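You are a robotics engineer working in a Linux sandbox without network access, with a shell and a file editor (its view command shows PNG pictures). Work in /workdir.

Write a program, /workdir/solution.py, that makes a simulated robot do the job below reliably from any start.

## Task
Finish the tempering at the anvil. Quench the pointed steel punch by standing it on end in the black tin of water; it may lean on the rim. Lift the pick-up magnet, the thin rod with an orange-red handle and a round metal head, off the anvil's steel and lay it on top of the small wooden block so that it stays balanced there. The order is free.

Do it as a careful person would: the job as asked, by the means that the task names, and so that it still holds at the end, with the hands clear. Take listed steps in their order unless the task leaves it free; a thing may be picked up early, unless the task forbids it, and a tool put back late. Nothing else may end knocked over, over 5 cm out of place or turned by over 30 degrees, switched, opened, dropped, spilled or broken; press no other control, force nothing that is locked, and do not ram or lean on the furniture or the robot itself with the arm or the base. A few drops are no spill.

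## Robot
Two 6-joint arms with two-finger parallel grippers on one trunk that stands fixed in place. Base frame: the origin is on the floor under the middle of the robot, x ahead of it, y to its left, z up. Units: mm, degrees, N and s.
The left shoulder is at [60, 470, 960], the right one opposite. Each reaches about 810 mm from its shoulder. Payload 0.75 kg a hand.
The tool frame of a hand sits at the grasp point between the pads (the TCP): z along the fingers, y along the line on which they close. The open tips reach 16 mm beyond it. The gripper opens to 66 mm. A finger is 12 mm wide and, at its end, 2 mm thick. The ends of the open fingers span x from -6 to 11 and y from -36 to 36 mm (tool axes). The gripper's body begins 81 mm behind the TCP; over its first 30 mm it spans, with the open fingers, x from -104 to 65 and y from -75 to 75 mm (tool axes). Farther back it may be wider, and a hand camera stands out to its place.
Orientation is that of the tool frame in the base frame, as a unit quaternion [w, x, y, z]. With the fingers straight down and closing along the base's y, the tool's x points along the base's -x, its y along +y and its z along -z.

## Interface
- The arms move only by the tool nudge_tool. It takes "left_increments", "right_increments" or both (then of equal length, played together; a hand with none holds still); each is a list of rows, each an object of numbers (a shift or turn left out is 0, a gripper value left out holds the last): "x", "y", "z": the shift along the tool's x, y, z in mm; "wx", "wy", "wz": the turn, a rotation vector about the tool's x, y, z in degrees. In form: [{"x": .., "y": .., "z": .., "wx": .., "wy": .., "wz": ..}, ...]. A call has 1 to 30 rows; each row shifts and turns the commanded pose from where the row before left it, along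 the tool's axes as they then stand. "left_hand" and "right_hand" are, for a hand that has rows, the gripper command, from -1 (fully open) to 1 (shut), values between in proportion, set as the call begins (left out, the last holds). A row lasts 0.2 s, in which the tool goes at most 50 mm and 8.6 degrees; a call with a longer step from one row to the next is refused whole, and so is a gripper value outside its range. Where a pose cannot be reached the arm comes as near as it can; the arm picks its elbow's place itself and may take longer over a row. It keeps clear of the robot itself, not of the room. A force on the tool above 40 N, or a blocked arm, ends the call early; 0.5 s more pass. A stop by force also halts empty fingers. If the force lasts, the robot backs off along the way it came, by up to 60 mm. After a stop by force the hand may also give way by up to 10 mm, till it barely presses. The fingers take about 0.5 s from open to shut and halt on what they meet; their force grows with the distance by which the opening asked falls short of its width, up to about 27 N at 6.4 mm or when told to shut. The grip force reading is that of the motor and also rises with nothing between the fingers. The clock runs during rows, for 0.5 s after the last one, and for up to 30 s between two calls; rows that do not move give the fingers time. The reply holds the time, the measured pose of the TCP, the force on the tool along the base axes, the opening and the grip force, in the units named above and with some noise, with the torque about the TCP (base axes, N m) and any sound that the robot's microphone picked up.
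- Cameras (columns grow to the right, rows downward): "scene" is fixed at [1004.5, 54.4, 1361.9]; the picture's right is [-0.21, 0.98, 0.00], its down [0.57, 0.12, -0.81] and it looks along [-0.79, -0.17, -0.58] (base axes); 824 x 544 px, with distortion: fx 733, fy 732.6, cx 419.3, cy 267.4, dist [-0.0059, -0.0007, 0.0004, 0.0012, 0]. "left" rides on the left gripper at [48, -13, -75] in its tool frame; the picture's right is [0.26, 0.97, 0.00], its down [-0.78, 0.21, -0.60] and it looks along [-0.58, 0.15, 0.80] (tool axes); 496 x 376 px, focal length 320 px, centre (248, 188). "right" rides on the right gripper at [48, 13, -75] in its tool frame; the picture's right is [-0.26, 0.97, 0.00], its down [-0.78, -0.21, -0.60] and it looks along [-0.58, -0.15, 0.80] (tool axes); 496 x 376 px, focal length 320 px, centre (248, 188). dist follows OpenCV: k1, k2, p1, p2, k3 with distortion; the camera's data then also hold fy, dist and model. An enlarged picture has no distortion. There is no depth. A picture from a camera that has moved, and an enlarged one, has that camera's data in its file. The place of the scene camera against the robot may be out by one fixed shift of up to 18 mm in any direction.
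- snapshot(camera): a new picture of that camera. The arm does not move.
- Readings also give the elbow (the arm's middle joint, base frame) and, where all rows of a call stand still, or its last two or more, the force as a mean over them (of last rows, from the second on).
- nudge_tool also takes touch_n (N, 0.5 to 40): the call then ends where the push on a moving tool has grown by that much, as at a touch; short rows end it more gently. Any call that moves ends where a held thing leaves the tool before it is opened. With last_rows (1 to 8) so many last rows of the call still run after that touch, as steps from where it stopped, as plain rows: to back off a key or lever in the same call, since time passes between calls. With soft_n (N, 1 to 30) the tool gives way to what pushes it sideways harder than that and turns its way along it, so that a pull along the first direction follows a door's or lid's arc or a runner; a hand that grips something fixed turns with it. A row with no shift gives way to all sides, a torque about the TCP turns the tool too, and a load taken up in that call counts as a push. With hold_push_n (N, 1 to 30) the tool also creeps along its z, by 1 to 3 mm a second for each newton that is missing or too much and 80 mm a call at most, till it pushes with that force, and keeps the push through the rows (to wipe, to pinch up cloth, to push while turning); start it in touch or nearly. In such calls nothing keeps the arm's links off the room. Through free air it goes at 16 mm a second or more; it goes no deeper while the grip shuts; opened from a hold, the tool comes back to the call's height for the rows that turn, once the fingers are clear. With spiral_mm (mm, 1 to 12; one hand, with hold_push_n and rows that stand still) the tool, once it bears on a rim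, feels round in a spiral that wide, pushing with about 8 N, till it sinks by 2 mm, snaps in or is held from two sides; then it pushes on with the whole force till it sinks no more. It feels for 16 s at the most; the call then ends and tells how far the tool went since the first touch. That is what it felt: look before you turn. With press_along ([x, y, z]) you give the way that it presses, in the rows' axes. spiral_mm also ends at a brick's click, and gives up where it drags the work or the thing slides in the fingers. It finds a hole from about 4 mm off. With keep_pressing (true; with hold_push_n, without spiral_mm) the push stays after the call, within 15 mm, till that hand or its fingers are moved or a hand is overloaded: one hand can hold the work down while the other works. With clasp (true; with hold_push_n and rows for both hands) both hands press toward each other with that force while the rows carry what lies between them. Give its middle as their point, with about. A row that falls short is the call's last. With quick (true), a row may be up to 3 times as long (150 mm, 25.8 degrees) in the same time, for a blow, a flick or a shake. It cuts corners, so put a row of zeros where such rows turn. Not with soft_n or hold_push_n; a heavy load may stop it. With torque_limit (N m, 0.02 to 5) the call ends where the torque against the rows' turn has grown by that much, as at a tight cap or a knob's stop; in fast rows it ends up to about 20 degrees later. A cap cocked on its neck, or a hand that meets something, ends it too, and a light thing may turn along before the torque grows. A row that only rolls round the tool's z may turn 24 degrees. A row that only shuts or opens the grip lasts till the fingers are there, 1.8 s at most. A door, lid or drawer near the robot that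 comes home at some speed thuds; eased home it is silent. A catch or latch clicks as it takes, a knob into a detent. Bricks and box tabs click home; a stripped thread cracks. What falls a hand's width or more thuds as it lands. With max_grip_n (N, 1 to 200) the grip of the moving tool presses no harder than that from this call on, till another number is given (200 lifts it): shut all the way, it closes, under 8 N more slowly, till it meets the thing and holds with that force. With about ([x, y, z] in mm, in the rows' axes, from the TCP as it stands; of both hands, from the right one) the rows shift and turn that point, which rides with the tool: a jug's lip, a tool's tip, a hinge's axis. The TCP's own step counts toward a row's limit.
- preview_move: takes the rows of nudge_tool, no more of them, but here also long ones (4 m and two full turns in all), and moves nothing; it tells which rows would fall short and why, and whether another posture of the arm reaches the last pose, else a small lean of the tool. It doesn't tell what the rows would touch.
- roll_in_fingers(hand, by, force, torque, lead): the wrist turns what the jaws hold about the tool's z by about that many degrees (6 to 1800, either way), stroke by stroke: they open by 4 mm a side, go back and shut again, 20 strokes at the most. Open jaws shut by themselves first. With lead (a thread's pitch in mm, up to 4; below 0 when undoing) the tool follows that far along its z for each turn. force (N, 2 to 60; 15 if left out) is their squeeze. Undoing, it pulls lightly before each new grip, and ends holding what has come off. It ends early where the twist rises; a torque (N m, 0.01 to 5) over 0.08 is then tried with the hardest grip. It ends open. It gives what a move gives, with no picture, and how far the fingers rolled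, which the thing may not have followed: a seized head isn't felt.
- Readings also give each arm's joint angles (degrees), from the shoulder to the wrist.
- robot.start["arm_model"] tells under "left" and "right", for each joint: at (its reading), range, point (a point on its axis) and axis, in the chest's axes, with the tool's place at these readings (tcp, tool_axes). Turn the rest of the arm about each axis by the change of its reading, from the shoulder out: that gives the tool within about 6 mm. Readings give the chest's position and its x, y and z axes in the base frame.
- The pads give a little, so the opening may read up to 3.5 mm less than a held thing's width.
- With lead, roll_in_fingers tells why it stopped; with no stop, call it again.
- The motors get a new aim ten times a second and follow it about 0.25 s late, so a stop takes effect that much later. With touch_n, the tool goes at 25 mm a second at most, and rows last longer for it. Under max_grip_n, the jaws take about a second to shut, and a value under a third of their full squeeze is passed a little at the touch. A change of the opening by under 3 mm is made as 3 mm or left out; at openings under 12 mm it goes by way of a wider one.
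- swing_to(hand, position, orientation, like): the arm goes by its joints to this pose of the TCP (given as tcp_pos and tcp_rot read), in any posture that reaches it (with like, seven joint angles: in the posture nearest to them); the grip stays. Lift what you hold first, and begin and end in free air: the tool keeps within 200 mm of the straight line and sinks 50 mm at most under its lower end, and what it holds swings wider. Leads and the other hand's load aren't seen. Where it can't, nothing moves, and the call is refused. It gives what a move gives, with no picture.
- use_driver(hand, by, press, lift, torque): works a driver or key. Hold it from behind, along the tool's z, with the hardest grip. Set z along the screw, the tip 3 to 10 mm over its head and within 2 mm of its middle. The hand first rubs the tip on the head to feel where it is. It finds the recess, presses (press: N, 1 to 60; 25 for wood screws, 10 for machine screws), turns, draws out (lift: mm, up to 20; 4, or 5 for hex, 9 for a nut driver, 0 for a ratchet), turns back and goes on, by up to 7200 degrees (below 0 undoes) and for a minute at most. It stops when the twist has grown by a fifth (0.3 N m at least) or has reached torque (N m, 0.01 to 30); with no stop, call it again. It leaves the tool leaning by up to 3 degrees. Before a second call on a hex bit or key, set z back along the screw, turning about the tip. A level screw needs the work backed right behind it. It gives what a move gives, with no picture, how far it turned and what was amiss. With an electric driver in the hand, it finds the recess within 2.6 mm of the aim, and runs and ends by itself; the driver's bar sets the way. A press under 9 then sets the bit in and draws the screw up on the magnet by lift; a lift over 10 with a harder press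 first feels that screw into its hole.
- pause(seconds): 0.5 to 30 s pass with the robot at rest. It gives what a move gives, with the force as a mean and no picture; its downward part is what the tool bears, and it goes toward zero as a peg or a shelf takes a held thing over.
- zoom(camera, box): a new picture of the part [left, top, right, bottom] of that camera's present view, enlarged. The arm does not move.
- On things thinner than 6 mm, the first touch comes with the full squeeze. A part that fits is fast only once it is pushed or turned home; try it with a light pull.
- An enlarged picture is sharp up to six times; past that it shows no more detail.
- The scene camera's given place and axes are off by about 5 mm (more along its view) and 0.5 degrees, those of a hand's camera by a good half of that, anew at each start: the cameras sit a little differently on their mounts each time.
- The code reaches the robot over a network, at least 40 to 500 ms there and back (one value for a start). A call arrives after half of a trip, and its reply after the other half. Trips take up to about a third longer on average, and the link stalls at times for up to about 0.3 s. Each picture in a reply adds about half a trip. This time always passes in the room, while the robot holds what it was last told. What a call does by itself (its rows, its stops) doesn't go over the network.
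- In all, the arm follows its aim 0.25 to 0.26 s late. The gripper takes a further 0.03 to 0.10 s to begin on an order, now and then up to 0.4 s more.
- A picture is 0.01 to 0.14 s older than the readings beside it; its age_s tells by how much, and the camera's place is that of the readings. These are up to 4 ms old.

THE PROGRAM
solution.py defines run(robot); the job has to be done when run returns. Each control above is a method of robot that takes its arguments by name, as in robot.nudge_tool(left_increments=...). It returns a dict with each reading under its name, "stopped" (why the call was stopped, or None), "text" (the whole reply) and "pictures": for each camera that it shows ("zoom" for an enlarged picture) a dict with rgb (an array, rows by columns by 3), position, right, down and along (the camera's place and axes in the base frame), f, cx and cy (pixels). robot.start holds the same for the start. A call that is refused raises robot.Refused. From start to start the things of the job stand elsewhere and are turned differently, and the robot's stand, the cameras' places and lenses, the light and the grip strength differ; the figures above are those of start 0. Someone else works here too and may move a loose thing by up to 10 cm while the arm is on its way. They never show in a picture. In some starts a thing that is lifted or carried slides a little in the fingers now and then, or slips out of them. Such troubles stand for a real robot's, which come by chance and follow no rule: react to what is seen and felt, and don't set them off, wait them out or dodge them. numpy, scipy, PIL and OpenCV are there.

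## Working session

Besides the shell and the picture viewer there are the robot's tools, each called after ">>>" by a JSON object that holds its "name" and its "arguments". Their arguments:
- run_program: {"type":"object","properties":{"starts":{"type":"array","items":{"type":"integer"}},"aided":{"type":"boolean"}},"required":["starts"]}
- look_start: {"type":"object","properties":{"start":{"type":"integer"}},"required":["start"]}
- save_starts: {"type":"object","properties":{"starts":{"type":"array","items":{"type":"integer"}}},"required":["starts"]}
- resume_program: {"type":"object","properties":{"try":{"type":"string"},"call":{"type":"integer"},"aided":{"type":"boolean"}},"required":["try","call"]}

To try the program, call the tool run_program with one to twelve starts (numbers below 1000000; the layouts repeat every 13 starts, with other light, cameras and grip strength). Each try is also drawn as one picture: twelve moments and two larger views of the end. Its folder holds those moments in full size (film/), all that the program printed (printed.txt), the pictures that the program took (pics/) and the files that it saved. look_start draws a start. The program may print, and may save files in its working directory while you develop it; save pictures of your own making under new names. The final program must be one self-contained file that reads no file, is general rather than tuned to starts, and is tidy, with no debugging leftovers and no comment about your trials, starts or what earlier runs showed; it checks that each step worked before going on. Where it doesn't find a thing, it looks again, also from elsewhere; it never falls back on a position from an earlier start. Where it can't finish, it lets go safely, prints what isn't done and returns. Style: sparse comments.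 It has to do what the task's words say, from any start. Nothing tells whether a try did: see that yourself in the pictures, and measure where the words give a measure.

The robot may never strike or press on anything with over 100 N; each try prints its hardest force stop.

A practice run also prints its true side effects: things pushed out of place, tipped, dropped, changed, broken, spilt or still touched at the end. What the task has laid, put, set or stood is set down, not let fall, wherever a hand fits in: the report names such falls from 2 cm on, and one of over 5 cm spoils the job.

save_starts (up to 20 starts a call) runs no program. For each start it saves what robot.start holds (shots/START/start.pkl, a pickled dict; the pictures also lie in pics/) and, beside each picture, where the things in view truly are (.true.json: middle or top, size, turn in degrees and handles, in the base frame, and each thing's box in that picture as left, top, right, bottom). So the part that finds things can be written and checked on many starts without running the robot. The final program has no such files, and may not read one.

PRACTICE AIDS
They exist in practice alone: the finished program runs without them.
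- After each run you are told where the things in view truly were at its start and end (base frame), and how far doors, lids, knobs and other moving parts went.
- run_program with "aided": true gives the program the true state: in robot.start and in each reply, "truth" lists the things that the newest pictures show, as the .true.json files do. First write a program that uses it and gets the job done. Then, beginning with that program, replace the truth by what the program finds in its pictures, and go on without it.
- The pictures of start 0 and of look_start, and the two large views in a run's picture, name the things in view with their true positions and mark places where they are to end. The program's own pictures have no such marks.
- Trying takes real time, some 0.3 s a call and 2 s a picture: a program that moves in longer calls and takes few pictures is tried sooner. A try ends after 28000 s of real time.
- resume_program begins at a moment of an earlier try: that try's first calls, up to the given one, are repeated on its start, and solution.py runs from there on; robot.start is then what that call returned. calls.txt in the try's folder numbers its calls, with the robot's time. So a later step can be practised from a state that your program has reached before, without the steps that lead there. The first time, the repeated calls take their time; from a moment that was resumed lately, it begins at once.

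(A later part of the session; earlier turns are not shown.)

```bash
cd /workdir; cat src/d_arm.py src/f_job.py
```

```text
class Arm:
    """Moves one hand to true poses, leading each joint by what its friction and load hold it back."""

    FRICTION = np.array([0.12, 1.0, 0.28, 0.1, 0.1, 0.15])

    def __init__(self, job, side):
        self.job, self.side = job, side
        self.read(job.robot.start)
        self.aim, self.way = self.joints, np.zeros(6)

    @property
    def tool(self):
        return self.job.belief.tool(self.side)

    def read(self, reply):
        w, *xyz = reply[f"{self.side}_tcp_rot"]
        tool = Rotation.from_quat([*xyz, w]).as_matrix(), np.array(reply[f"{self.side}_tcp_pos"], float)
        self.joints, self.opening = joints_for(self.side, tool), reply[f"{self.side}_opening"]
        self.job.belief.note_arm(self.side, self.joints, self.opening)

    def send(self, rows, **options):
        reply = self.job.robot.nudge_tool(**{f"{self.side}_increments": rows}, **options)
        for arm in self.job.arms.values():
            arm.read(reply)
        if reply["stopped"]:
            self.aim, self.way = self.joints, np.zeros(6)
            raise Trouble(f"the {self.side} arm was stopped: {reply['stopped']}")

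    def jaws(self, opening):
        self.send([{}] * 2, **{f"{self.side}_hand": float(np.clip(1 - 2 * opening / FULL_OPENING, -1, 1))})

    def follow(self, goals, step):
        """Pass through these true joint angles, by at most `step` mm a row."""
        goals = np.vstack([self.joints, goals - self.job.belief.value(self.side)])
        sag = self.aim - self.joints - self.FRICTION * self.way
        aims = [self.aim]
        for here, there in zip(goals, goals[1:]):
            self.way = np.clip(self.way + (there - here) / 0.12, -1, 1)
            aims += [joints + sag + self.FRICTION * self.way for joints in (here, there)]
        aims = np.array(aims)

        def increments(joints):
            tools = tool_at(self.side, joints)
            turn, shift = chain(inverse(part_of(tools, slice(-1))), part_of(tools, slice(1, None)))
            return shift, spin_of(turn)

        shift, turn = increments(aims)
        rows = np.r_[0, np.cumsum(np.maximum(length(shift) / step, length(turn) / min(7.0, 2 + step / 5)) + 1e-9)]
        at = np.linspace(0, rows[-1], int(rows[-1]) + 2)
        aims = np.column_stack([np.interp(at, rows, joint) for joint in aims.T])
        rows = [dict(zip(("x", "y", "z", "wx", "wy", "wz"), row)) for row in np.hstack(increments(aims)).tolist()]
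        rows.append({})
        self.aim = aims[-1]
        for first in range(0, len(rows), 30):
            self.send(rows[first:first + 30])

    def straight(self, goal, step=12):
        turn, place = self.tool
        share = np.linspace(0, 1, int(length(goal[1] - place) / 10) + 2)[1:, None]
        joints = joints_for(self.side, (spin(share * spin_of(goal[0] @ turn.T)) @ turn,
                                        place + share * (goal[1] - place)))
        if leeway(joints).min() < min(-8, leeway(self.joints) - 3):
            raise Trouble(f"the {self.side} arm can't reach that far")
        self.follow(joints, step)

    def rise(self, height, step=10):
        self.straight(shifted(self.tool, height * UP), step)

    def settle(self, goal, within=1.5):
        for _ in range(4):
            if length(goal[1] - self.tool[1]) < within and length(spin_of(goal[0] @ self.tool[0].T)) < 1.2:
                return
            self.straight(goal)

    def sink(self, goal, until):
        """Sink upon a pose, down to this height above it; tells whether the hand stalled on something."""
        lag, height = 0.0, self.tool[1][2] - goal[1][2]
        while height > until + 1:
            step = 3 if lag > 1.5 else np.clip(min(height / 2 - 3, height - until), 3, 12)
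            self.straight(shifted(goal, (height - step) * UP), step / 2 + 1)
            gain = height - (self.tool[1][2] - goal[1][2])
            lag, height = max(0.0, lag + 0.85 * step - gain), height - gain
            if lag > 3.2 and gain < 0.4 * step:
                return True
        return False


PARKED = {"left": np.array([-10.0, -15, 100, 0, 90, 0]), "right": np.array([10.0, -15, 100, 0, 90, 0])}
WITHIN_REACH = (330, 700, -430, 350)
WIDTH = {"magnet": (9.0, 19.0), "punch": (14.0, 26.0)}
FITS = {"magnet": 0.42, "block": 0.45, "tin": 0.42, "punch": 0.45}
ZOOM_SCALE = 2.0


def key_points(name, pose):
    if name in LENGTH:
        return carry(pose, grid(np.linspace(0, LENGTH[name], 6), (0,), (0,)))
    return carry(pose, lathe([(0, 35), (TIN_HEIGHT if name == "tin" else BLOCK[2], 35)], 4, 2))


class Job:
    def __init__(self, robot):
        self.robot, self.belief = robot, Belief()
        self.arms = {side: Arm(self, side) for side in SHOULDER}
        self.first = {camera: View(camera, picture) for camera, picture in robot.start["pictures"].items()}
        self.mount = {side: chain(inverse(self.arms[side].tool), self.first[side].given) for side in SHOULDER}
        self.seen_by = {name: set() for name in SHAPES}
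        self.footprints = []

    @property
    def planner(self):
        return Planner(self.belief, self.footprints)

    # Looking

    def picture(self, camera, at):
        if camera != "scene" or at is None:
            return View(camera, self.robot.snapshot(camera=camera)["pictures"][camera])
        scene = self.first["scene"]
        half = scene.size / 2 * min(1.0, scene.scale(at) / ZOOM_SCALE)
        centre = np.clip(scene.project(at[None], self.belief.camera(scene))[0], half, scene.size - half)
        box = [int(v) for v in (*(centre - half), *(centre + half))]
        return View(camera, self.robot.zoom(camera=camera, box=box)["pictures"]["zoom"])

    def candidates(self, view, name, area):
        """The likeliest distinct poses of a thing in a picture, each with what bears it."""
        belief, others = self.belief, self.belief.poses(name)
        found = [(*hit, "anvil") for hit in view.search(name, others, belief.level(), area)]
        if name == "magnet" and "block" in others:
            x, y, level = others.pop("block")[1] + BLOCK[2] * UP
            found += [(*hit, "block") for hit in view.search(name, others, level, (x - 70, x + 70, y - 70, y + 70))]
        if name == "punch" and "tin" in others and name in self.handled:
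            found += [(*hit, "tin") for hit in view.search_tin(others["tin"])]
        chosen = []
        for score, pose, where in sorted(found, key=lambda hit: -hit[0]):
            if score > 0.3 and len(chosen) < 4 and not any(
                    w == where and length(middle_of(name, p) - middle_of(name, pose)) < 25
                    and (name not in LENGTH or p[0][:, 0] @ pose[0][:, 0] > 0.7) for p, w in chosen):
                chosen.append((pose, where))
        return chosen

    def find(self, view, name, to_beat, area):
        """Search a picture for a thing, and adopt its new place if that fits better than the old one."""
        self.belief.settle(view)
        best = None
        for pose, where in self.candidates(view, name, area):
            trial = copy.deepcopy(self.belief)
            trial.put(name, pose, where, [2, 8, 8, 0, 6, 6] if where == "tin" else flat_spread(name, 50, 10))
            trial, fit = trial.fitted(view, [name], align=False)
            if fit.get(name, 0) > to_beat:
                best, to_beat = trial, fit[name]
        if best:
            self.belief, self.seen_by[name] = best, set()
        return bool(best)

    def take_in(self, view, *doubted):
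        """Draw the estimate to a picture; gives the things that it bears out."""
        belief = self.belief
        for name, where in belief.where.items():
            belief.loosen(name, [3, 0.3, 1.5, 0, 2.5, 0.5] if where in SHOULDER else flat_spread(name, 0.7, 0.5))
        belief.settle(view)
        self.belief, fits = belief.fitted(view, list(belief.where))
        good = [name for name in fits if fits[name] > FITS[name]]
        if len(good) < len(fits):
            self.belief, fits = belief.fitted(view, good)[0], fits
        for name in SHAPES:
            if belief.where.get(name) in SHOULDER:
                continue
            if name in good and name in doubted:
                x, y, _ = middle_of(name, self.belief.pose(name))
                self.find(view, name, fits[name] + 0.05, (x - 70, x + 70, y - 70, y + 70))
            elif name not in good and (name in fits or name in doubted or name not in belief.where):
                if self.find(view, name, FITS[name] + 0.05, WITHIN_REACH):
                    good.append(name)
                elif fits.get(name, 1) < 0.7 * FITS[name]:
                    self.seen_by[name].clear()
        for name in good:
            self.seen_by[name].add(view.camera)
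            if len(self.seen_by[name]) > 1 and self.belief.where[name] == "anvil":
                self.footprints.append(key_points(name, self.belief.pose(name))[slice(1, -1) if name in LENGTH else slice(4)])
        return good

    def places_of(self, names):
        """Points at which to look for these things: their own, or else all round what is known."""
        poses = self.belief.poses()
        if not poses:
            return grid(np.linspace(*WITHIN_REACH[:2], 5)[1:-1], np.linspace(*WITHIN_REACH[2:], 7)[1:-1], (ANVIL_HEIGHT,))
        names = names if all(name in poses for name in names) else poses
        return np.vstack([key_points(name, poses[name]) for name in names])

    def look(self, camera, *names):
        """One picture of these things from where that camera is."""
        points = self.places_of(names)
        whole = np.ptp(points, axis=0).max() > 520 or any(name not in self.belief.where for name in names)
        return self.take_in(self.picture(camera, None if whole else (points.min(0) + points.max(0)) / 2), *names)

    def look_round(self, side, names, tried):
        """Take a hand to where it sees these things well, and look."""
        first = self.first[side]
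        tool = self.planner.vantage(side, self.places_of(names), self.mount[side],
                                    lambda local: first.shows(first.project(local, (np.eye(3), np.zeros(3)))), tried)
        tried.append(tool)
        self.arms[side].follow(self.planner.route(side, tool, 40), 35)
        if self.arms[side].opening < FULL_OPENING - 3:
            self.arms[side].jaws(FULL_OPENING)
        return self.look(side, *names)

    def locate(self, names, side):
        """Look, from ever new places, until this hand's camera or else two others have seen these things."""
        other = next(s for s in SHOULDER if s != side)
        tried = []
        for camera in (side, "scene", other, side, "scene", other, side):
            missing = [name for name in names if len(self.seen_by[name]) < 2]
            if not missing:
                return
            if camera == "scene":
                self.look(camera, *missing)
            elif not self.belief.held_by(camera):
                try:
                    self.park(side if camera == other else other)
                    self.look_round(camera, missing, tried)
                except Trouble as trouble:
                    print(trouble)
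        missing = [name for name in names if not self.seen_by[name]]
        if missing:
            raise Trouble(f"the {' and the '.join(missing)} can't be found")

    def check(self, side, name, planned):
        """Make sure that a thing is where it was planned on and that nothing has come into the way."""
        held = self.belief.held_by(side)
        good = self.look(side, name)
        good += self.look("scene", *filter(None, (name, held)))
        for thing, pose in planned.items():
            now = self.belief.pose(thing)
            moved = length(key_points(thing, (pose[0], now[1]) if thing == "tin" else now) - key_points(thing, pose))
            if thing != held and moved.max() > (12 if thing == name else 20):
                raise Trouble(f"the {thing} has moved")
        return name in good

    # Handling

    def park(self, side):
        if not self.belief.held_by(side) and np.abs(self.arms[side].joints - PARKED[side]).max() > 12:
            self.arms[side].follow(self.planner.route(side, tool_at(side, PARKED[side]), 40), 35)

    def take(self, name):
        side, goal = self.planner.choose_grip(name)
        if side not in self.seen_by[name]:
            self.park(next(s for s in SHOULDER if s != side))
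            self.look_round(side, [name], [])
            side, goal = self.planner.choose_grip(name)
        arm, planned = self.arms[side], self.belief.poses()
        self.park(next(s for s in SHOULDER if s != side))
        grasp = chain(inverse(planned[name]), goal)
        arm.follow(self.planner.route(side, shifted(goal, 85 * UP), 25), 30)
        arm.jaws(TAKING[name] + 12)
        seen = self.check(side, name, planned)
        self.descend(arm, chain(self.belief.pose(name), grasp), 32)
        if not (self.check(side, name, planned) or seen):
            self.seen_by[name].clear()
            raise Trouble(f"the {name} isn't under the hand")
        arm.jaws(TAKING[name])
        goal = chain(self.belief.pose(name), grasp)
        self.descend(arm, goal, 22)
        arm.sink(goal, -6)
        tips = carry(arm.tool, np.vstack(hand_parts(side, arm.opening)[:2]))[:, 2].min()
        if tips > planned[name][1][2] - RISE[name] + 7:
            raise Trouble(f"the fingers met something above the {name}")
        arm.jaws(0)
        if not WIDTH[name][0] < arm.opening < WIDTH[name][1]:
            self.seen_by[name].clear()
            arm.jaws(TAKING[name])
            raise Trouble(f"the fingers missed the {name}")
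        # The pads square the rod to themselves and centre it.
        turn, place = chain(inverse(arm.tool), self.belief.pose(name))
        along = unit(turn[:, 0] * [1, 0, 1])
        across = np.sign(turn[1, 1]) * np.array([0.0, 1.0, 0.0])
        pose = chain(arm.tool, (np.column_stack([along, across, np.cross(along, across)]), place * [1, 0, 1]))
        self.belief.put(name, pose, side, [2, 0.4, 1.5, 0, 2, 0.7])
        self.handled.add(name)
        arm.rise(HOVER["anvil"] - 10, 6)

    def descend(self, arm, goal, height):
        """Come down to this height over a pose, through what should be free air."""
        arm.settle(shifted(goal, (arm.tool[1][2] - goal[1][2]) * UP), 3)
        if arm.sink(goal, height):
            raise Trouble(f"the {arm.side} hand met something on its way down")

    def still_held(self, name):
        side = self.belief.where[name]
        if self.arms[side].opening < WIDTH[name][0]:
            raise Trouble(f"the {name} slipped out of the fingers")

    def leave(self, name, anywhere=False):
        side = self.belief.where[name]
        arm, planned = self.arms[side], self.belief.poses()
        self.still_held(name)
        where, pose = self.planner.choose_place(name, anywhere)
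        base = (np.eye(3), planned[where][1]) if where in planned else None

        def goal():
            shift = self.belief.pose(where)[1] - base[1] if base else 0
            return chain(shifted(pose, shift), chain(inverse(self.belief.pose(name)), arm.tool))

        arm.follow(self.planner.route(side, shifted(goal(), HOVER[where] * UP)), 15)
        self.still_held(name)
        if not self.check(side, where if base else name, planned) and base:
            self.seen_by[where].clear()
            self.locate([where], side)
            self.park(next(s for s in SHOULDER if s != side))
            self.check(side, where, planned)
        arm.settle(shifted(goal(), HOVER[where] * UP), 2)
        self.descend(arm, goal(), 24)
        touched = arm.sink(goal(), -12)
        self.still_held(name)
        if base:
            self.check(side, where, planned)
        if not touched:
            raise Trouble(f"nothing bears the {name}")
        pose = self.belief.pose(name)
        arm.jaws(LEAVING[name])
        arm.send([{}] * 4)
        if where == "tin":
            self.belief.put(name, pose, where, [2, 8, 8, 0, 6, 6])
        else:
            level = self.belief.level() + BLOCK[2] * (where == "block")
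            pose = resting(name, *middle_of(name, pose)[:2], bearing(pose[0][:, 0]), level)
            self.belief.put(name, pose, where, flat_spread(name, 3, 2))
        self.seen_by[name].clear()
        arm.rise(55, 6)
        self.locate([name], side)

    def recover(self):
        """Lift the hands clear, and doubt what one of them has lost."""
        for side, arm in self.arms.items():
            name = self.belief.held_by(side)
            if name and arm.opening < WIDTH[name][0]:
                self.belief.forget(name)
                self.seen_by[name].clear()
            if arm.tool[1][2] < self.belief.level() + 130:
                arm.rise(40, 8)

    def deliver(self, name):
        side = self.belief.where.get(name)
        if side not in SHOULDER:
            self.locate(list(SHAPES), "right")
            if self.done(name):
                return
            self.take(name)
        self.leave(name)

    def done(self, name):
        return self.belief.where.get(name) == GOAL[name] and bool(self.seen_by[name])

    def work(self):
        self.handled = set()
        for side in SHOULDER:
            self.belief = self.belief.fitted(self.first[side], [side])[0]
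            self.belief.settle(self.first[side])
        self.take_in(self.first["scene"])
        self.footprints.append(self.places_of(SHAPES)[:1])
        for side in SHOULDER:
            self.park(side)
        self.look("scene", *SHAPES)
        for name in GOAL:
            for _ in range(7):
                if self.done(name):
                    break
                try:
                    self.deliver(name)
                except Trouble as trouble:
                    print(trouble)
                    self.recover()
        for side in SHOULDER:
            self.park(side)
        for name in GOAL:
            print(f"The {name} is {'' if self.done(name) else 'NOT '}in its place.")


def run(robot):
    Job(robot).work()
```

```bash
cd /workdir; cat src/b_view.py src/c_belief.py
```

```text
class View:
    """One picture, with its colour and edge maps."""

    BINS = 12

    def __init__(self, camera, picture):
        self.camera = camera
        rgb = np.ascontiguousarray(picture["rgb"])
        self.focal = np.array([picture["f"], picture.get("fy", picture["f"])], float)
        self.centre = np.array([picture["cx"], picture["cy"]]) - 0.5
        if picture.get("dist") is not None:
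            matrix = np.column_stack([np.vstack([np.diag(self.focal), [0, 0]]), [*self.centre, 1]])
            rgb = cv2.undistort(rgb, matrix, np.array(picture["dist"], float))
        axes = np.column_stack([picture[k] for k in ("right", "down", "along")])
        self.given = Rotation.from_matrix(axes).as_matrix(), np.array(picture["position"], float)
        self.pose = self.given
        self.size = np.array(rgb.shape[1::-1])
        self.hidden = np.zeros(rgb.shape[:2], np.uint8)
        lab = cv2.cvtColor(rgb.astype(np.float32) / 255, cv2.COLOR_RGB2Lab)
        self.lab = cv2.GaussianBlur(lab, (0, 0), 1.0)
        tone = self.lab * np.float32([1, 1.3, 1.3])
        tone[..., 0] = 45 * np.log(tone[..., 0] + 12)
        self.slope = [cv2.Sobel(tone, cv2.CV_32F, *d) / 8 for d in ((1, 0), (0, 1))]
        self.edge_maps = {}
        self.learn_colours({}, 0)

    def project(self, points, pose=None):
        local = carry(inverse(pose or self.pose), points)
        return local[..., :2] / np.maximum(local[..., 2:], 5.0) * self.focal + self.centre

    def depth(self, points):
        return (points - self.pose[1]) @ self.pose[0][:, 2]

    def scale(self, points):
        """Pixels to the millimetre at these points."""
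        return self.focal[0] / np.maximum(self.depth(points), 60.0)

    def index(self, pixels):
        u, v = np.moveaxis(np.clip(np.rint(pixels), 0, self.size - 1).astype(np.int32), -1, 0)
        return v, u

    def shows(self, pixels, hidden=None):
        inside = ((pixels > 3) & (pixels < self.size - 4)).all(-1)
        return inside & ((self.hidden if hidden is None else hidden)[self.index(pixels)] == 0)

    def cover(self, mask, points, margin):
        """Paint a convex body, grown by some pixels, into a mask."""
        depth = self.depth(points)
        front, back = points[depth > 8], points[depth <= 8]
        if not len(front):
            return
        if len(back):
            share = (self.depth(front)[:, None] - 8) / (self.depth(front)[:, None] - self.depth(back))
            front = np.vstack([front, (front[:, None] + share[..., None] * (back - front[:, None])).reshape(-1, 3)])
        hull = cv2.convexHull(np.clip(self.project(front), -2e4, 2e4).astype(np.int32))
        cv2.fillConvexPoly(mask, hull, 1)
        cv2.polylines(mask, [hull], True, 1, int(2 * margin))

    def masked_by(self, poses):
        mask = self.hidden.copy()
        for name, pose in poses.items():
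            for part in SHAPES[name]:
                self.cover(mask, carry(pose, part), 3)
        return mask

    def in_sight(self, points, others):
        """Which points are in the picture and hidden by neither an arm nor these things."""
        seen = self.shows(self.project(points)) & (self.depth(points) > 30)
        rays = self.pose[1] - points
        steps = np.minimum(np.arange(4, 300, 4.0), length(rays)[:, None])
        rays = points[:, None] + steps[..., None] * unit(rays)[:, None]
        for name, pose in others.items():
            seen &= distance_to(name, pose, rays).min(1) > 1
        return seen

    @staticmethod
    def crossing(gx, gy, normal):
        """Clearness, 0 to 1, and steepness of an edge that runs across this normal."""
        nx, ny = normal[..., :1], normal[..., 1:]
        across, along = length(gx * nx + gy * ny), length(gx * ny - gy * nx)
        edge = np.maximum(across - along, 0) ** 2
        return edge / (edge + 1.5 ** 2), across

    def edges(self, pixels, normal, slack):
        """Clearness of the edges within some pixels of these places."""
        if slack not in self.edge_maps:
            angles = np.arange(self.BINS) * np.pi / self.BINS
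            maps = [self.crossing(*self.slope, np.float32([np.cos(a), np.sin(a)]))[0] for a in angles]
            wide = [cv2.dilate(m, np.ones((2 * (slack // 2) + 1,) * 2)) for m in maps]
            self.edge_maps[slack] = np.stack([cv2.GaussianBlur(m, (0, 0), 0.3 + slack / 2.5) for m in wide])
        way = np.rint(bearing(normal) * self.BINS / 180).astype(int) % self.BINS
        return self.edge_maps[slack][(way, *self.index(pixels))]

    def nearest_edges(self, pixels, normal, reach):
        """For each place the best edge along its normal: how far out it lies and how clear it is."""
        steps = np.linspace(-1, 1, 33)
        offsets = steps * reach[:, None]
        lines = (pixels[:, None] + offsets[..., None] * normal[:, None]).astype(np.float32)
        gx, gy = (cv2.remap(g, lines[..., 0], lines[..., 1], cv2.INTER_LINEAR) for g in self.slope)
        clear, steep = self.crossing(gx, gy, normal[:, None])
        peak = np.pad((steep[:, 1:-1] >= steep[:, :-2]) & (steep[:, 1:-1] > steep[:, 2:]), ((0, 0), (1, 1)))
        best = np.arange(len(pixels)), np.argmax(peak * clear * np.exp(-0.7 * steps ** 2), axis=1)
        return offsets[best], (clear * peak)[best]

    def trace(self, line, pose):
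        """Evenly spaced points of a line on a thing, with their normals in the picture."""
        placed = carry(pose, line)
        step = np.diff(self.project(placed), axis=0)
        way = np.r_[0, np.cumsum(length(step) + 1e-6)]
        count = int(np.clip(way[-1] / 5, 8, 100))
        at = (np.arange(count) + 0.5) * way[-1] / count
        k = np.searchsorted(way, at) - 1
        share = (at - way[k]) / (way[k + 1] - way[k])
        depth = np.maximum(self.depth(placed), 5.0)
        share = share * depth[k] / (share * depth[k] + (1 - share) * depth[k + 1])
        return line[k] + share[:, None] * (line[k + 1] - line[k]), unit(step[k, ::-1] * [1, -1])

    def contour(self, body, pose):
        hull = cv2.convexHull(self.project(carry(pose, body)).astype(np.float32), returnPoints=False)[:, 0]
        return self.trace(body[np.r_[hull, hull[0]]], pose)

    def outline(self, name, pose):
        """Points of a thing's edges in its own frame, their outward normals, and which bound its main colour."""
        pieces = [self.contour(part, pose) for part in SHAPES[name]]
        if name == "tin":
            wall = pieces[0][0][:, 2] < TIN_HEIGHT - 6
            rim, normal = self.contour(lathe([(TIN_HEIGHT, RIM_RADIUS)], 36, 2), pose)
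            out = BEAD * normal @ self.pose[0][:, :2].T @ pose[0]
            pieces = [part_of(pieces[0], wall), (rim + out, normal), (rim - out, -normal)]
        points, normals = (np.vstack(column) for column in zip(*pieces))
        return points, normals, np.arange(len(points)) < len(pieces[0][0])

    def learn_colours(self, poses, level):
        """Map how well each pixel suits each thing, and the anvil's face as it looks round the things on it."""
        light, a, b = np.moveaxis(self.lab, -1, 0)
        chroma, hue = np.hypot(a, b) / (light + 16), np.degrees(np.arctan2(b, a))
        grey = np.clip((0.32 - chroma) / 0.1, 0, 1)
        self.face = None
        rings = [carry(p, lathe([(0, 22 if n in LENGTH else 48)], 24, 2) + MIDDLE[n])
                 for n, p in poses.items() if abs(p[1][2] - level - RISE[n]) < 6]
        if rings:
            pixels = self.project(np.vstack(rings) * [1, 1, 0] + UP * level)
            colours = self.lab[self.index(pixels[self.shows(pixels, self.masked_by(poses))])]
            if len(colours) >= 6:
                colour = np.median(colours[colours[:, 0] >= np.percentile(colours[:, 0], 35)], axis=0)
                tint = length(self.lab[..., 1:] / (self.lab[..., :1] + 16) - colour[1:] / (colour[0] + 16))
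                shade = np.log((light + 16) / (colour[0] + 16))
                self.face = np.exp(-0.5 * ((tint / 0.075) ** 2 + (shade / 0.25) ** 2))
                grey = grey * (1 - self.face)
        self.suits = {"magnet": np.clip((chroma - 0.2) / 0.25, 0, 1) * np.clip((24 - np.abs(hue - 40)) / 8, 0, 1),
                      "block": np.clip((chroma - 0.22) / 0.15, 0, 1) * np.clip((24 - np.abs(hue - 77)) / 8, 0, 1),
                      "tin": grey, "punch": grey}

    def merit(self, name, pixels, normal, main, scale, edges, on_anvil=True):
        """How well each outline point is borne out by its edge and by the colours on both sides."""
        if name not in SHAPES or (name == "punch" and not on_anvil):
            return edges
        step = 4 * scale[:, None] * normal
        inner, outer = self.suits[name][self.index(pixels - step)], self.index(pixels + step)
        if self.face is None or name in ("magnet", "block"):
            contrast = inner - self.suits[name][outer]
        else:
            contrast = inner * (0.4 + 0.6 * self.face[outer])
        return np.where(main, (edges + contrast) / 2, edges * 0.8)

    def best_shift(self, name, pose, shifts, hidden=None, others=None):
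        """Score and pose of the likeliest of these shifts of a thing."""
        points, normal, main = (column[::2] for column in self.outline(name, pose))
        points = carry(pose, points)
        scale = self.scale(points)
        pixels = self.project(points + shifts[:, None])
        seen = self.shows(pixels, hidden)
        if others:
            seen &= self.in_sight(points, others)
        edges = self.edges(pixels, normal, int(np.clip(round(2.2 * scale.mean()), 2, 6)))
        merit = self.merit(name, pixels, normal, main, scale, edges, not others)
        score = (merit * seen + 0.3 * ~seen).mean(1) * (seen.mean(1) > 0.3)
        return score.max(), shifted(pose, shifts[score.argmax()])

    def search(self, name, others, level, area):
        """Scores and poses of a thing that rests within an area (x0, x1, y0, y1) at this level."""
        hidden = self.masked_by({n: p for n, p in others.items() if name == "punch" or n != "block"})
        spots = grid(np.arange(*area[:2], 3.0), np.arange(*area[2:], 3.0), (level,))
        scale = np.median(self.scale(spots))
        core = self.project(spots + UP * {"magnet": 8, "punch": 11, "block": 45, "tin": 60}[name])
        likely = cv2.GaussianBlur(self.suits[name], (0, 0), 2.5 * scale)[self.index(core)] > 0.3
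        keep = likely & self.shows(core, hidden) & (self.depth(spots) > 50)
        if self.face is not None and name in ("punch", "tin"):
            near = cv2.blur(self.face, (int(scale * (50 if name == "punch" else 130)),) * 2)
            keep &= near[self.index(self.project(spots))] > 0.12
        spots = spots[keep]
        headings = {"magnet": range(0, 360, 4), "punch": range(0, 360, 5), "block": range(0, 180, 10), "tin": [0]}
        cells = np.unique(spots[:, :2] // 120, axis=0, return_inverse=True)[1].ravel()
        found = []
        for cell, heading in itertools.product(np.unique(cells), headings[name]):
            here = spots[cells == cell]
            x, y, _ = here.mean(0)
            shifts = here - here.mean(0) + about("z", heading)[:, 0] * (25 if name == "magnet" else 0)
            found.append(self.best_shift(name, resting(name, x, y, heading, level), shifts, hidden))
        return found

    def search_tin(self, tin):
        """Scores and poses of the punch as it may lean in the tin."""
        found = []
        for heading, lean in grid(range(0, 360, 8), range(0, 41, 5)):
            turn = about("z", heading) @ about("y", 90 - lean)
            slope = np.radians(lean)
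            out = (TIN_HEIGHT - TIN_FLOOR) * np.tan(slope) + RISE["punch"] / np.cos(slope) + BEAD - RIM_RADIUS
            tip = tin[1] + about("z", heading) @ [out if lean else 0, 0, TIN_FLOOR]
            shifts = grid(*[np.arange(-2, 3) * (2.0 if lean else 12.0)] * 2, (0,))
            found.append(self.best_shift("punch", (turn, tip - LENGTH["punch"] * turn[:, 0]), shifts,
                                         others={"tin": tin}))
        return found


ARM_SPREAD = [1.4, 0.6, 1.0, 3.0, 2.6, 2.6]
PRIOR = {"scene": [11, 11, 11, 0.5, 0.5, 0.5], "shot": [0.6, 0.6, 0.6, 0.1, 0.1, 0.1], "level": [2.0],
         "left": ARM_SPREAD, "right": ARM_SPREAD,
         "left mount": [2.2, 2.4, 3.6, 0.3, 0.3, 0.3], "right mount": [2.2, 2.4, 3.6, 0.3, 0.3, 0.3],
         **{name: [0.0] * 6 for name in SHAPES}}


def flat_spread(name, mm, degrees):
    """Spread of a thing's pose that leaves it flat on what bears it."""
    return [mm, mm, 0.4, 0, 0.3 if name in LENGTH else 0, 0 if name == "tin" else degrees]


class Belief:
    """Kalman estimate of where the things, the cameras and the hands truly are.

    The state holds the errors of the scene camera, of the joints' readings, of the hand cameras'
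    mounts, of the anvil's height and of each thing's pose. `where` tells what bears each thing.
    """

    def __init__(self):
        ends = np.cumsum([len(spread) for spread in PRIOR.values()])
        self.slot = {key: slice(end - len(PRIOR[key]), end) for key, end in zip(PRIOR, ends)}
        self.mean = np.zeros(ends[-1])
        self.cov = np.diag(np.concatenate(list(PRIOR.values())) ** 2)
        self.joints, self.opening, self.anchor, self.where = {}, {}, {}, {}

    def value(self, key, state=None):
        return (self.mean if state is None else state)[..., self.slot[key]]

    def error(self, key, state):
        value = self.value(key, state)
        return spin(value[..., 3:]), value[..., :3]

    def loosen(self, key, spread):
        self.cov[self.slot[key], self.slot[key]] += np.diag(np.square(spread))

    def reset(self, key, spread):
        self.mean[self.slot[key]] = self.cov[self.slot[key]] = self.cov[:, self.slot[key]] = 0
        self.loosen(key, spread)

    def note_arm(self, side, joints, opening):
        self.loosen(side, 0.02 * np.sqrt(np.abs(joints - self.joints.get(side, joints))))
        self.joints[side], self.opening[side] = joints, opening

    def level(self):
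        return ANVIL_HEIGHT + self.value("level")[0]

    def tool(self, side, state=None):
        return tool_at(side, self.joints[side] + self.value(side, state))

    def support(self, where, state=None):
        if where in SHOULDER:
            return self.tool(where, state)
        return np.eye(3), UP * self.value("level", state)

    def put(self, name, pose, where, spread):
        self.anchor[name], self.where[name] = chain(inverse(self.support(where)), pose), where
        self.reset(name, spread)

    def forget(self, name):
        self.anchor.pop(name, None)
        self.where.pop(name, None)

    def pose(self, name, state=None):
        if name in SHOULDER:
            return self.tool(name, state)
        turn, shift = self.error(name, state)
        own = turn, shift + MIDDLE[name] - turn @ MIDDLE[name]
        return chain(self.support(self.where[name], state), chain(self.anchor[name], own))

    def poses(self, *but):
        return {name: self.pose(name) for name in self.anchor if name not in but}

    def held_by(self, side):
        return next((name for name, where in self.where.items() if where == side), None)

    def camera(self, view, state=None):
        if view.camera == "scene":
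            turn, shift = self.error("scene", state)
            return turn @ view.given[0], view.given[1] + shift
        mount = chain(inverse(tool_at(view.camera, self.joints[view.camera])), view.given)
        mount = chain(chain(mount, self.error(view.camera + " mount", state)), self.error("shot", state))
        return chain(self.tool(view.camera, state), mount)

    def arm(self, side):
        return arm_parts(side, self.joints[side] + self.value(side), self.opening[side])

    def settle(self, view):
        """Give a picture its camera's pose, the mask of the arms and its colours."""
        view.pose = self.camera(view)
        view.hidden[:] = 0
        for side in SHOULDER:
            for part in self.arm(side)[:2 if side == view.camera else None]:
                view.cover(view.hidden, part, 3 if side == view.camera else 3 + 6 * view.scale(part).min())
        view.learn_colours(self.poses(), self.level())

    def traces(self, view, names):
        """For each thing of which enough shows: its outline points, normals and colour marks."""
        traces = {}
        for name in names:
            pose = self.pose(name)
            if name in SHOULDER:
                edge = FINGER_EDGE + [0, self.opening[name] / 2, 0]
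                pieces = [view.trace(edge * [1, s, 1], pose) for s in (-1, 1)]
                points, normal = (np.vstack(column) for column in zip(*pieces))
                traces[name] = points, normal, np.zeros(len(points), bool)
            elif view.depth(middle_of(name, pose)) > 30:
                outline = view.outline(name, pose)
                seen = view.in_sight(carry(pose, outline[0]), self.poses(name))
                if seen.mean() > 0.22 and seen.sum() >= 10:
                    traces[name] = tuple(column[seen] for column in outline)
        return traces

    def pixels(self, view, traces, state):
        points = [carry(self.pose(name, state), trace[0]) for name, trace in traces.items()]
        return view.project(np.concatenate(points, -2), self.camera(view, state))

    def merit(self, view, name, trace, pixels, edges):
        scale = view.scale(carry(self.pose(name), trace[0]))
        return view.merit(name, pixels, *trace[1:], scale, edges, self.where.get(name) == "anvil")

    def linearise(self, view, traces, root):
        """Pixels of the outlines, and their shift for one deviation along each column of the covariance's root."""
        pixels = self.pixels(view, traces, self.mean + 1e-3 * np.vstack([0 * self.mean, root.T]))
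        return pixels[0], (pixels[1:] - pixels[0]) / 1e-3

    def align(self, view, traces, root):
        """Try all of the three errors that move the outlines most; gives the best, in deviations."""
        pixels, slope = self.linearise(view, traces, root)
        ways, sizes, moves = np.linalg.svd(slope.reshape(len(slope), -1), full_matrices=False)
        spans = 3.2 * sizes[:3] / np.sqrt(len(pixels))
        slack = next((s for s in (2, 3, 4, 5) if np.prod(2 * (spans // s) + 1) < 9000), 6)
        trials = grid(*[np.arange(-(span // slack), span // slack + 1) * slack * 3.2 / span for span in spans])
        pixels = pixels + ((trials * sizes[:3]) @ moves[:3]).reshape(len(trials), -1, 2)
        merits, start = [], 0
        for name, trace in traces.items():
            own = pixels[:, start:start + len(trace[0]):2]
            start += len(trace[0])
            trace = tuple(column[::2] for column in trace)
            merit = self.merit(view, name, trace, own, view.edges(own, trace[1], slack))
            merits.append(np.where(view.shows(own) | (name in SHOULDER), merit, 0.25))
        score = np.hstack(merits).mean(1) - 0.006 * length(trials) ** 2
        return ways[:, :3] @ trials[score.argmax()]

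    def fitted(self, view, names, align=True):
        """A new estimate, drawn to these things' edges in the picture, and how well each then fits (0 to 1)."""
        new = copy.deepcopy(self)
        new.reset("shot", PRIOR["shot"])
        values, vectors = np.linalg.eigh(new.cov)
        root = (vectors * np.sqrt(np.maximum(values, 0)))[:, values > 1e-9]
        prior, step = new.mean.copy(), np.zeros(root.shape[1])
        view.pose = new.camera(view)
        traces = new.traces(view, names)
        if traces and align:
            step = new.align(view, traces, root)
        for reach in (3.5, 3.0, 2.2, 1.6, 1.2, 1.0):
            new.mean = prior + root @ step
            view.pose = new.camera(view)
            traces = new.traces(view, names) if reach > 2 else traces
            if not traces:
                return self, {}
            pixels, slope = new.linearise(view, traces, root)
            normal = np.vstack([trace[1] for trace in traces.values()])
            scale = np.concatenate([view.scale(carry(new.pose(n), t[0])) for n, t in traces.items()])
            crowd = np.concatenate([np.full(len(t[0]), 1 + len(t[0]) / 20) for t in traces.values()])
            noise = 0.6 + 0.35 * scale
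            offset, clear = view.nearest_edges(pixels, normal, 1.8 * reach * noise)
            slope = (slope * normal).sum(-1).T
            start, miss = step, offset
            for _ in range(3):
                weight = clear / (1 + (miss / (reach * noise)) ** 2) / (noise ** 2 * crowd)
                information = np.eye(len(step)) + slope.T @ (weight[:, None] * slope)
                step = np.linalg.solve(information, slope.T @ (weight * (offset + slope @ start)))
                miss = offset - slope @ (step - start)
        new.mean, new.cov = prior + root @ step, root @ np.linalg.solve(information, root.T)
        view.pose = new.camera(view)
        bounds = np.cumsum([len(trace[0]) for trace in traces.values()])[:-1]
        edges = np.split(clear * np.exp(-0.5 * (miss / noise) ** 2), bounds)
        return new, {name: new.merit(view, name, trace, own, edge).mean()
                     for (name, trace), own, edge in zip(traces.items(), np.split(pixels, bounds), edges)}
```

```bash
cd /workdir; cat src/e_plan.py src/z_dev.py t_joint.py
```

```text
GOAL = {"magnet": "block", "punch": "tin"}
HOVER = {"anvil": 40.0, "block": 30.0, "tin": 108.0}
TAKING = {"magnet": 32.0, "punch": 40.0}
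LEAVING = {"magnet": 28.0, "punch": 33.0}
Places = collections.namedtuple("Places", "where poses costs")


class Planner:
    """Chooses grips, resting places, viewpoints and routes among the things as they are believed to be."""

    def __init__(self, belief, footprints):
        self.belief = belief
        self.known_top = cv2.convexHull(np.vstack(footprints)[:, :2].astype(np.float32))

    def clearance(self, points, *but):
        """Least distance of these points from the things and from the robot's trunk."""
        room = np.maximum(points[..., 0] - 190, points[..., 2] - 860)
        for name, pose in self.belief.poses(*but).items():
            if self.belief.where[name] not in SHOULDER:
                # Nothing may pass under the magnet's overhanging ends.
                floor = [-np.inf, -np.inf, pose[1][2] if name == "magnet" else -np.inf]
                room = np.minimum(room, distance_to(name, pose, np.maximum(points, floor)))
        return room.min(-1)

    def clear_of_other_arm(self, side, points):
        other = next(s for s in SHOULDER if s != side)
        elbow, wrist, tool = links(other, self.belief.joints[other])
        balls = np.vstack([np.linspace(elbow, wrist, 4), carry(tool, grid((-20,), (0,), (-110, -50)))])
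        return length(points[..., None, :] - balls).min((-1, -2)) - 110

    def table(self, side, name, places, grips, taking=False, coming_from=None):
        """Cost of each place (rows) with each grip (columns): for poor reach, little room and long turns."""
        tools = chain(part_of(places.poses, np.s_[:, None]), inverse(grips))
        joints, above = (joints_for(side, shifted(tools, height * UP)) - self.belief.value(side)
                         for height in (0, HOVER[places.where]))
        spare = np.minimum(leeway(joints), leeway(above) + 2)
        cost = np.where(spare > 0, (np.maximum(7 - spare, 0) / 4) ** 2, np.inf) + places.costs[:, None]
        if coming_from is not None:
            cost += (np.abs(joints - coming_from).max(-1) / 200) ** 2
        hand = np.vstack(hand_parts(side, (TAKING if taking else LEAVING)[name]))
        on_block = places.where == "block"
        reached = np.isfinite(cost)
        tools, room = part_of(tools, reached), []
        for some in np.array_split(np.arange(reached.sum()), reached.sum() // 2000 + 1):
            points = carry(part_of(tools, some), hand)
            height = points[:, hand[:, 2] < -30, 2].min(-1) - self.belief.level() - on_block * BLOCK[2]
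            room.append(np.minimum(self.clearance(points, name, "block" if on_block else name), height + 4))
        room = np.concatenate(room)
        cost[reached] += np.where(room > 2, (np.maximum(16 - room, 0) / 6) ** 2, np.inf)
        return cost

    @staticmethod
    def grips(name):
        """Poses of a rod in the tool frame, with their costs."""
        spots = {"magnet": (40, 55, 70, 85, 100, 113), "punch": (25, 31, 40, 54, 66)}[name]
        along, pitch, flip = grid(spots, range(-42, 49, 6), (0, 180)).T
        turn = about("y", 180 - pitch) @ about("z", flip)
        lowest = (grid((-4.5, 4.5), (0,), (16,)) @ np.swapaxes(turn, 1, 2))[..., 2].min(1)
        depth = (1.0 - lowest - RISE[name]) / np.cos(np.radians(pitch))
        place = np.outer(along, [1, 0, 0]) - 2.5 * turn[..., 0] - depth[:, None] * turn[..., 2]
        cost = ((along - MIDDLE[name][0]) / {"magnet": 50, "punch": 35}[name]) ** 2 + (pitch / 70) ** 2
        return inverse((turn, place)), cost

    @staticmethod
    def rolled(places, rolls):
        """Every place of a lying rod with every roll of the hand about it."""
        index, roll = grid(range(len(places.costs)), rolls).T
        turn, place = part_of(places.poses, index.astype(int))
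        costs = places.costs[index.astype(int)] + (roll / 20) ** 2
        return Places(places.where, (turn @ about("x", roll), place), costs)

    def goals(self, name):
        """Places in which a rod may be left for good."""
        if name == "punch":
            heading, lean, off = grid(range(0, 360, 10), (5, 11, 17), (-7, 0, 7)).T
            turn = about("z", heading) @ about("y", 90 - lean)
            tip = self.belief.pose("tin")[1] + off[:, None] * about("z", heading)[..., 0] + TIN_FLOOR * UP
            costs = ((off + 4) / 20) ** 2 + ((lean - 9) / 20) ** 2
            return Places("tin", (turn, tip - LENGTH[name] * turn[..., 0]), costs)
        x, y, level = self.belief.pose("block")[1] + BLOCK[2] * UP
        heading = np.arange(0, 360, 10.0)
        poses = resting(name, x + 0 * heading, y, heading, level)
        rod = carry(poses, grid(np.linspace(0, LENGTH[name], 12), (0,), (0,)))
        room = self.clearance(rod - BLOCK[2] * UP, name, "block")
        costs = np.where(self.clearance(rod, name, "block") > 20, (np.maximum(120 - room, 0) / 80) ** 2, np.inf)
        return self.rolled(Places("block", poses, costs), (-16, -8, 0, 8, 16))

    def stopovers(self, name):
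        """Places well within the anvil's known top at which a rod may wait for a better grip."""
        corners = self.known_top[:, 0]
        spots = grid(*[np.arange(low, high, 5) for low, high in zip(corners.min(0), corners.max(0))])
        inset = np.array([cv2.pointPolygonTest(self.known_top, tuple(spot), True) for spot in spots])
        bands = spots[:, np.ptp(corners, axis=0).argmax()] // 25
        best = np.array([np.argmax(inset - 1e4 * (bands != band)) for band in np.unique(bands)])
        index, heading = grid(best, range(0, 360, 15)).T
        index = index.astype(int)
        poses = resting(name, *spots[index].T, heading, self.belief.level())
        rod = carry(poses, grid(np.linspace(0, LENGTH[name], 10), (0,), (0,)))
        room = np.minimum(self.clearance(rod, name) - RISE[name], 1.5 * inset[index])
        return Places("anvil", poses, np.where(room > 12, (np.maximum(35 - room, 0) / 20) ** 2, np.inf))

    def useful_stopovers(self, name):
        """The stopovers from which the goal is best reached, with the cost of going on."""
        stops = self.stopovers(name)
        stops = Places("anvil", part_of(stops.poses, np.isfinite(stops.costs)), stops.costs[np.isfinite(stops.costs)])
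        grips, costs = self.grips(name)
        onward = np.full(len(stops.costs), np.inf)
        for side in SHOULDER:
            final = costs + self.table(side, name, self.goals(name), grips).min(0)
            good = np.argsort(final)[:10 if name == "punch" else 40]
            takes = self.table(side, name, self.rolled(stops, (-12, 0, 12)), part_of(grips, good), True)
            onward = np.minimum(onward, (takes + final[good]).reshape(len(onward), 3 * len(good)).min(1))
        good = np.argsort(onward)[:50]
        return self.rolled(Places("anvil", part_of(stops.poses, good), onward[good] + 1.0), (-16, -8, 0, 8, 16))

    def choose_grip(self, name):
        """The hand that is to take a rod, and its tool pose."""
        grips, costs = self.grips(name)
        here = Places(self.belief.where[name], part_of(self.belief.pose(name), None), np.zeros(1))
        takes, options = self.rolled(here, range(-30, 31, 5)), [(np.inf,)]
        for destinations in (self.goals, self.useful_stopovers):
            places = destinations(name)
            for side in SHOULDER:
                cost = self.table(side, name, takes, grips, True) + costs
                good = np.argsort(cost.min(0))[:120]
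                tools = chain(part_of(takes.poses, cost.argmin(0)[good]), inverse(part_of(grips, good)))
                rest = self.table(side, name, places, part_of(grips, good), coming_from=joints_for(side, tools))
                cost = cost.min(0)[good] + rest.min(0, initial=np.inf)
                if np.isfinite(cost).any():
                    options.append((cost.min(), side, part_of(tools, cost.argmin())))
            if min(options, key=lambda option: option[0])[0] < 2:
                break
        if len(options) == 1:
            raise Trouble(f"no hand can take the {name} where it lies")
        return min(options, key=lambda option: option[0])[1:]

    def choose_place(self, name, anywhere=False):
        """What is to bear a held rod, and in which pose."""
        side = self.belief.where[name]
        grip = chain(inverse(self.belief.tool(side)), self.belief.pose(name))
        options = [(np.inf,)]
        for destinations in (self.stopovers,) if anywhere else (self.goals, self.useful_stopovers):
            places = destinations(name)
            cost = self.table(side, name, places, part_of(grip, None), coming_from=self.belief.joints[side])[:, 0]
            if np.isfinite(cost).any():
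                options.append((cost.min(), places.where, part_of(places.poses, cost.argmin())))
            if min(options)[0] < 3:
                break
        if len(options) == 1:
            raise Trouble(f"there is no place within reach for the {name}")
        return min(options)[1:]

    def vantage(self, side, points, mount, sees, tried):
        """Tool pose from which a hand's camera has a good view of these points, unlike those tried."""
        heading, pitch, flip, away = grid(range(0, 360, 20), (0, 15, 30, 45), (0, 180), (250, 320)).T
        turn = about("z", heading) @ about("y", 180 - pitch) @ about("z", flip)
        sight = turn @ unit(np.array([-0.36, 0, 0.93]))
        tools = turn, points.mean(0) - sight * away[:, None] - turn @ mount[1]
        joints = joints_for(side, tools)
        hand = carry(tools, np.vstack(hand_parts(side, FULL_OPENING)))
        room = np.minimum(self.clearance(hand), self.clear_of_other_arm(side, hand))
        cost = (4 * (1 - sees(carry(inverse(chain(tools, mount)), points)).mean(1)) + 3 * (1 + sight[:, 2])
                + away / 500 + np.abs(joints - self.belief.joints[side]).max(-1) / 250)
        for earlier in tried:
            cost += 2 * np.exp(-(length(tools[1] - earlier[1]) / 100) ** 2)
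        cost[(leeway(joints) < 4) | (room < 30) | (hand[..., 2].min(1) < self.belief.level() + 110)] = np.inf
        if not np.isfinite(cost.min()):
            raise Trouble(f"the {side} hand has no view of that place")
        return part_of(tools, cost.argmin())

    def route(self, side, goal, margin=16.0):
        """Joint angles along a way to a tool pose, raised no more than is needed to clear everything."""
        start, held = self.belief.tool(side), self.belief.held_by(side)
        body = np.vstack(hand_parts(side, self.belief.opening[side]))
        if held:
            rod = lathe([(s, RISE[held]) for s in np.linspace(0, LENGTH[held], 10)], 4)
            body = np.vstack([body, carry(chain(inverse(start), self.belief.pose(held)), rod)])
        ends = joints_for(side, start), joints_for(side, goal)
        extent = max(length(goal[1] - start[1]), 2 * np.abs(ends[1] - ends[0]).max())
        share = np.linspace(0, 1, int(extent / 10) + 2)[:, None]
        turn, arc = tool_at(side, ends[0] + share * (ends[1] - ends[0]))
        line = start[1] + share * (goal[1] - start[1])
        lifts = np.arange(0, 240, 6.0)
        for place in (line, arc) if held else (arc, line):
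            points = carry((turn, place), body)
            room = np.stack([np.minimum(self.clearance(points + lift * UP),
                                        points[..., 2].min(1) + lift - self.belief.level()) for lift in lifts], 1)
            lift = lifts[np.argmax(np.minimum.accumulate(room[:, ::-1], 1)[:, ::-1] >= margin, 1)]
            lift = (lift - 1.5 * np.maximum(extent * np.abs(share - share.T) - 10, 0)).max(1)
            path = np.vstack([np.linspace(start[1], start[1] + lift[0] * UP, 6), place + lift[:, None] * UP,
                              np.linspace(goal[1] + lift[-1] * UP, goal[1], 6)])
            tools = np.concatenate([turn[[0] * 6], turn, turn[[-1] * 6]]), path
            joints = joints_for(side, tools)
            if (leeway(joints).min() > min(-5, leeway(ends[0]) - 2) and np.abs(np.diff(joints, axis=0)).max() < 30
                    and self.clear_of_other_arm(side, carry(tools, body)).min() > 0):
                return joints
        raise Trouble(f"there is no free way for the {side} hand")


# ---- development wrapper ----
import pickle, time, traceback, sys
np.set_printoptions(precision=1, suppress=True, linewidth=200)
DEV = {'log': [], 'truth': {}, 'f': None, 't': 0}
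def say(*a): print(f"{DEV['t']:5.0f}", *a, file=DEV['f'], flush=True)
class Spy:
    def __init__(s, robot): s.r = robot; s.start = robot.start; s.Refused = robot.Refused; s.note('start', {}, robot.start)
    def note(s, name, kw, r):
        DEV['log'].append((name, kw, r)); DEV['t'] = r.get('t', DEV['t'])
        for t in r.get('truth') or []: DEV['truth'][t['name']] = t
        if r.get('stopped'): say('STOPPED', r['stopped'])
        if name == 'nudge_tool':
            extra = [l for l in r['text'].split('\n') if l.strip() and not l.startswith(('left_', 'right_', 'chest', 't:', 'left joints', 'right joints'))]
            if extra: say('TEXT', extra)
            for side in SHOULDER:
                f = length(np.array(r[side + '_contact_force'], float))
                if side + '_increments' in kw: DEV['fmax'] = max(DEV.get('fmax', 0), f)
    def __getattr__(s, name):
        def call(**kw):
            r = getattr(s.r, name)(**kw); s.note(name, kw, r); return r
        return call
def true_middle(name):
    T = DEV['truth']
    try:
        if name == 'magnet': return np.array(T['magnet handle']['centre']) + 37.5 * unit(np.array(T['magnet handle']['axis']))
        if name == 'punch': return np.array(T['stout centre punch']['centre'])
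        return np.array(T[{'tin': 'old tin', 'block': 'timber block'}[name]]['centre']) - UP * {'tin': 44, 'block': 30}[name]
    except KeyError: return None
def wrap(cls, meth, after):
    old = getattr(cls, meth)
    def new(s, *a, **k):
        try: r = old(s, *a, **k)
        except Trouble as e:
            if not getattr(e, 'told', 0): say('TROUBLE', e); e.told = 1
            raise
        after(s, r, *a, **k); return r
    setattr(cls, meth, new)
_fitted = Belief.fitted
def fitted(s, view, names, align=True):
    new, fits = _fitted(s, view, names, align)
    view.notes = getattr(view, 'notes', []) + [('' if align else '?' + new.where.get(names[0], '')[:1]) + ' '.join(f'{n[:3]}{v:.2f}'.replace('0.', '.') for n, v in fits.items())]
    return new, fits
Belief.fitted = fitted
def after_take_in(s, good, view, *doubted):
    errs = []
    for n, p in s.belief.poses().items():
        t = true_middle(n); m = p[1] + 58 * p[0][:, 0] if n == 'punch' else middle_of(n, p)
        errs.append(f"{n[:3]}@{s.belief.where[n][0]}" + ('' if t is None else str((m - t).round().astype(int).tolist()).replace(' ', '')))
    k = sum(len(r['pictures']) > 0 for _, _, r in DEV['log'])
    say(f'look#{k}', view.camera, '|'.join(view.notes), '=>', ' '.join(errs))
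    DEV.setdefault('views', []).append((k, view.camera, view.pose, s.belief.poses(), copy.deepcopy(s.belief)))
wrap(Job, 'take_in', after_take_in)
def rel(pose, tool):
    g = chain(inverse(pose), tool); z = g[0][:, 2]
    return f"s={g[1][0]:.0f} a={np.degrees(np.arcsin(z[0])):.0f} r={np.degrees(np.arctan2(z[1], -z[2])):.0f} flip={g[0][0, 0] > 0}"
wrap(Planner, 'choose_grip', lambda s, r, n: say('grip', n, r[0], rel(s.belief.pose(n), r[1]), 'lee %.0f' % leeway(joints_for(r[0], r[1]))))
wrap(Planner, 'choose_place', lambda s, r, n, *a: say('place', n, r[0], middle_of(n, r[1]).round(), 'h=%.0f' % bearing(r[1][0][:, 0])))
wrap(Arm, 'sink', lambda s, r, goal, until: say('sink', until, r, 'at', s.tool[1] - goal[1], 'rot %.1f' % length(spin_of(goal[0] @ s.tool[0].T)), 'Fmax %.0f' % DEV.pop('fmax', 0)))
wrap(Arm, 'jaws', lambda s, r, o: o == 0 and say('shut', s.opening))
for m in ('take', 'leave', 'deliver', 'recover', 'locate'): wrap(Job, m, lambda *a, **k: None)
_run = run
def run(robot):
    DEV.update(log=[], truth={}, f=open('dev.txt', 'w'), t=0, views=[]); t = time.process_time()
    try: _run(Spy(robot))
    except Exception: say(traceback.format_exc()); print('CRASH', traceback.format_exc()[-300:])
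    finally:
        say('calls', len(DEV['log']), 'cpu %.0f' % (time.process_time() - t)); DEV['f'].close()
        pickle.dump(DEV['log'], open('log.pkl', 'wb'))
        pickle.dump([(k, c, p, P, dict(b.__dict__)) for k, c, p, P, b in DEV['views']], open('views.pkl', 'wb'))
import sys,pickle
exec(open('src/a_base.py').read())
np.set_printoptions(precision=2,suppress=True,linewidth=200)
def tool_of(r,s): q=r[s+'_tcp_rot']; return Rotation.from_quat([*q[1:],q[0]]).as_matrix(),np.array(r[s+'_tcp_pos'],float)
def jac(s,q):
    T=tool_at(s,q+np.vstack([np.zeros(6),np.eye(6)*.01])); return np.hstack([(T[1][1:]-T[1][0])/1000/np.radians(.01),np.radians(spin_of(T[0][1:]@T[0][0].T))/np.radians(.01)])
def rows(path):
    log=pickle.load(open(path+'/log.pkl','rb')); cmd={s:tool_of(log[0][2],s) for s in SHOULDER}; last={s:joints_for(s,cmd[s]) for s in SHOULDER}; out=[]
    for k,(n,kw,r) in enumerate(log):
        for s in SHOULDER:
            if s+'_increments' in kw:
                a0=joints_for(s,cmd[s])
                for w in kw[s+'_increments']: cmd[s]=chain(cmd[s],(spin(np.array([w.get(c,0.) for c in('wx','wy','wz')])),np.array([w.get(c,0.) for c in'xyz'])))
                T=tool_of(r,s); q=joints_for(s,T); a=joints_for(s,cmd[s]); F=np.r_[r[s+'_contact_force'],r[s+'_wrist_torque']]
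                out.append(dict(k=k,t=r['t'],s=s,q=q,dq=q-last[s],da=a-a0,lag=a-q,F=F,tau=jac(s,q)@F,z=T[1][2],n=len(kw[s+'_increments']),stop=r['stopped'],op=r[s+'_opening']))
                last[s]=q
                if r['stopped'] and 'now the measured' in r['stopped']: cmd[s]=T
    return out
if __name__=='__main__':
    for d in rows(sys.argv[1]):
        if any(float(a)<=d['t']<=float(b) for a,b in(x.split('-') for x in sys.argv[2:])):
            print(f"{d['t']:5.0f} {d['s'][0]} n{d['n']:<2} z{d['z']:.1f} q",d['q'][[1,2,4]].round(),'da',d['da'][[1,2,4]],'dq',d['dq'][[1,2,4]],'lag',d['lag'][[0,1,2,4]],'tau',d['tau'][[0,1,2,4]].round(1),'F%.0f'%length(d['F'][:3]),'STOP' if d['stop'] else '')
```

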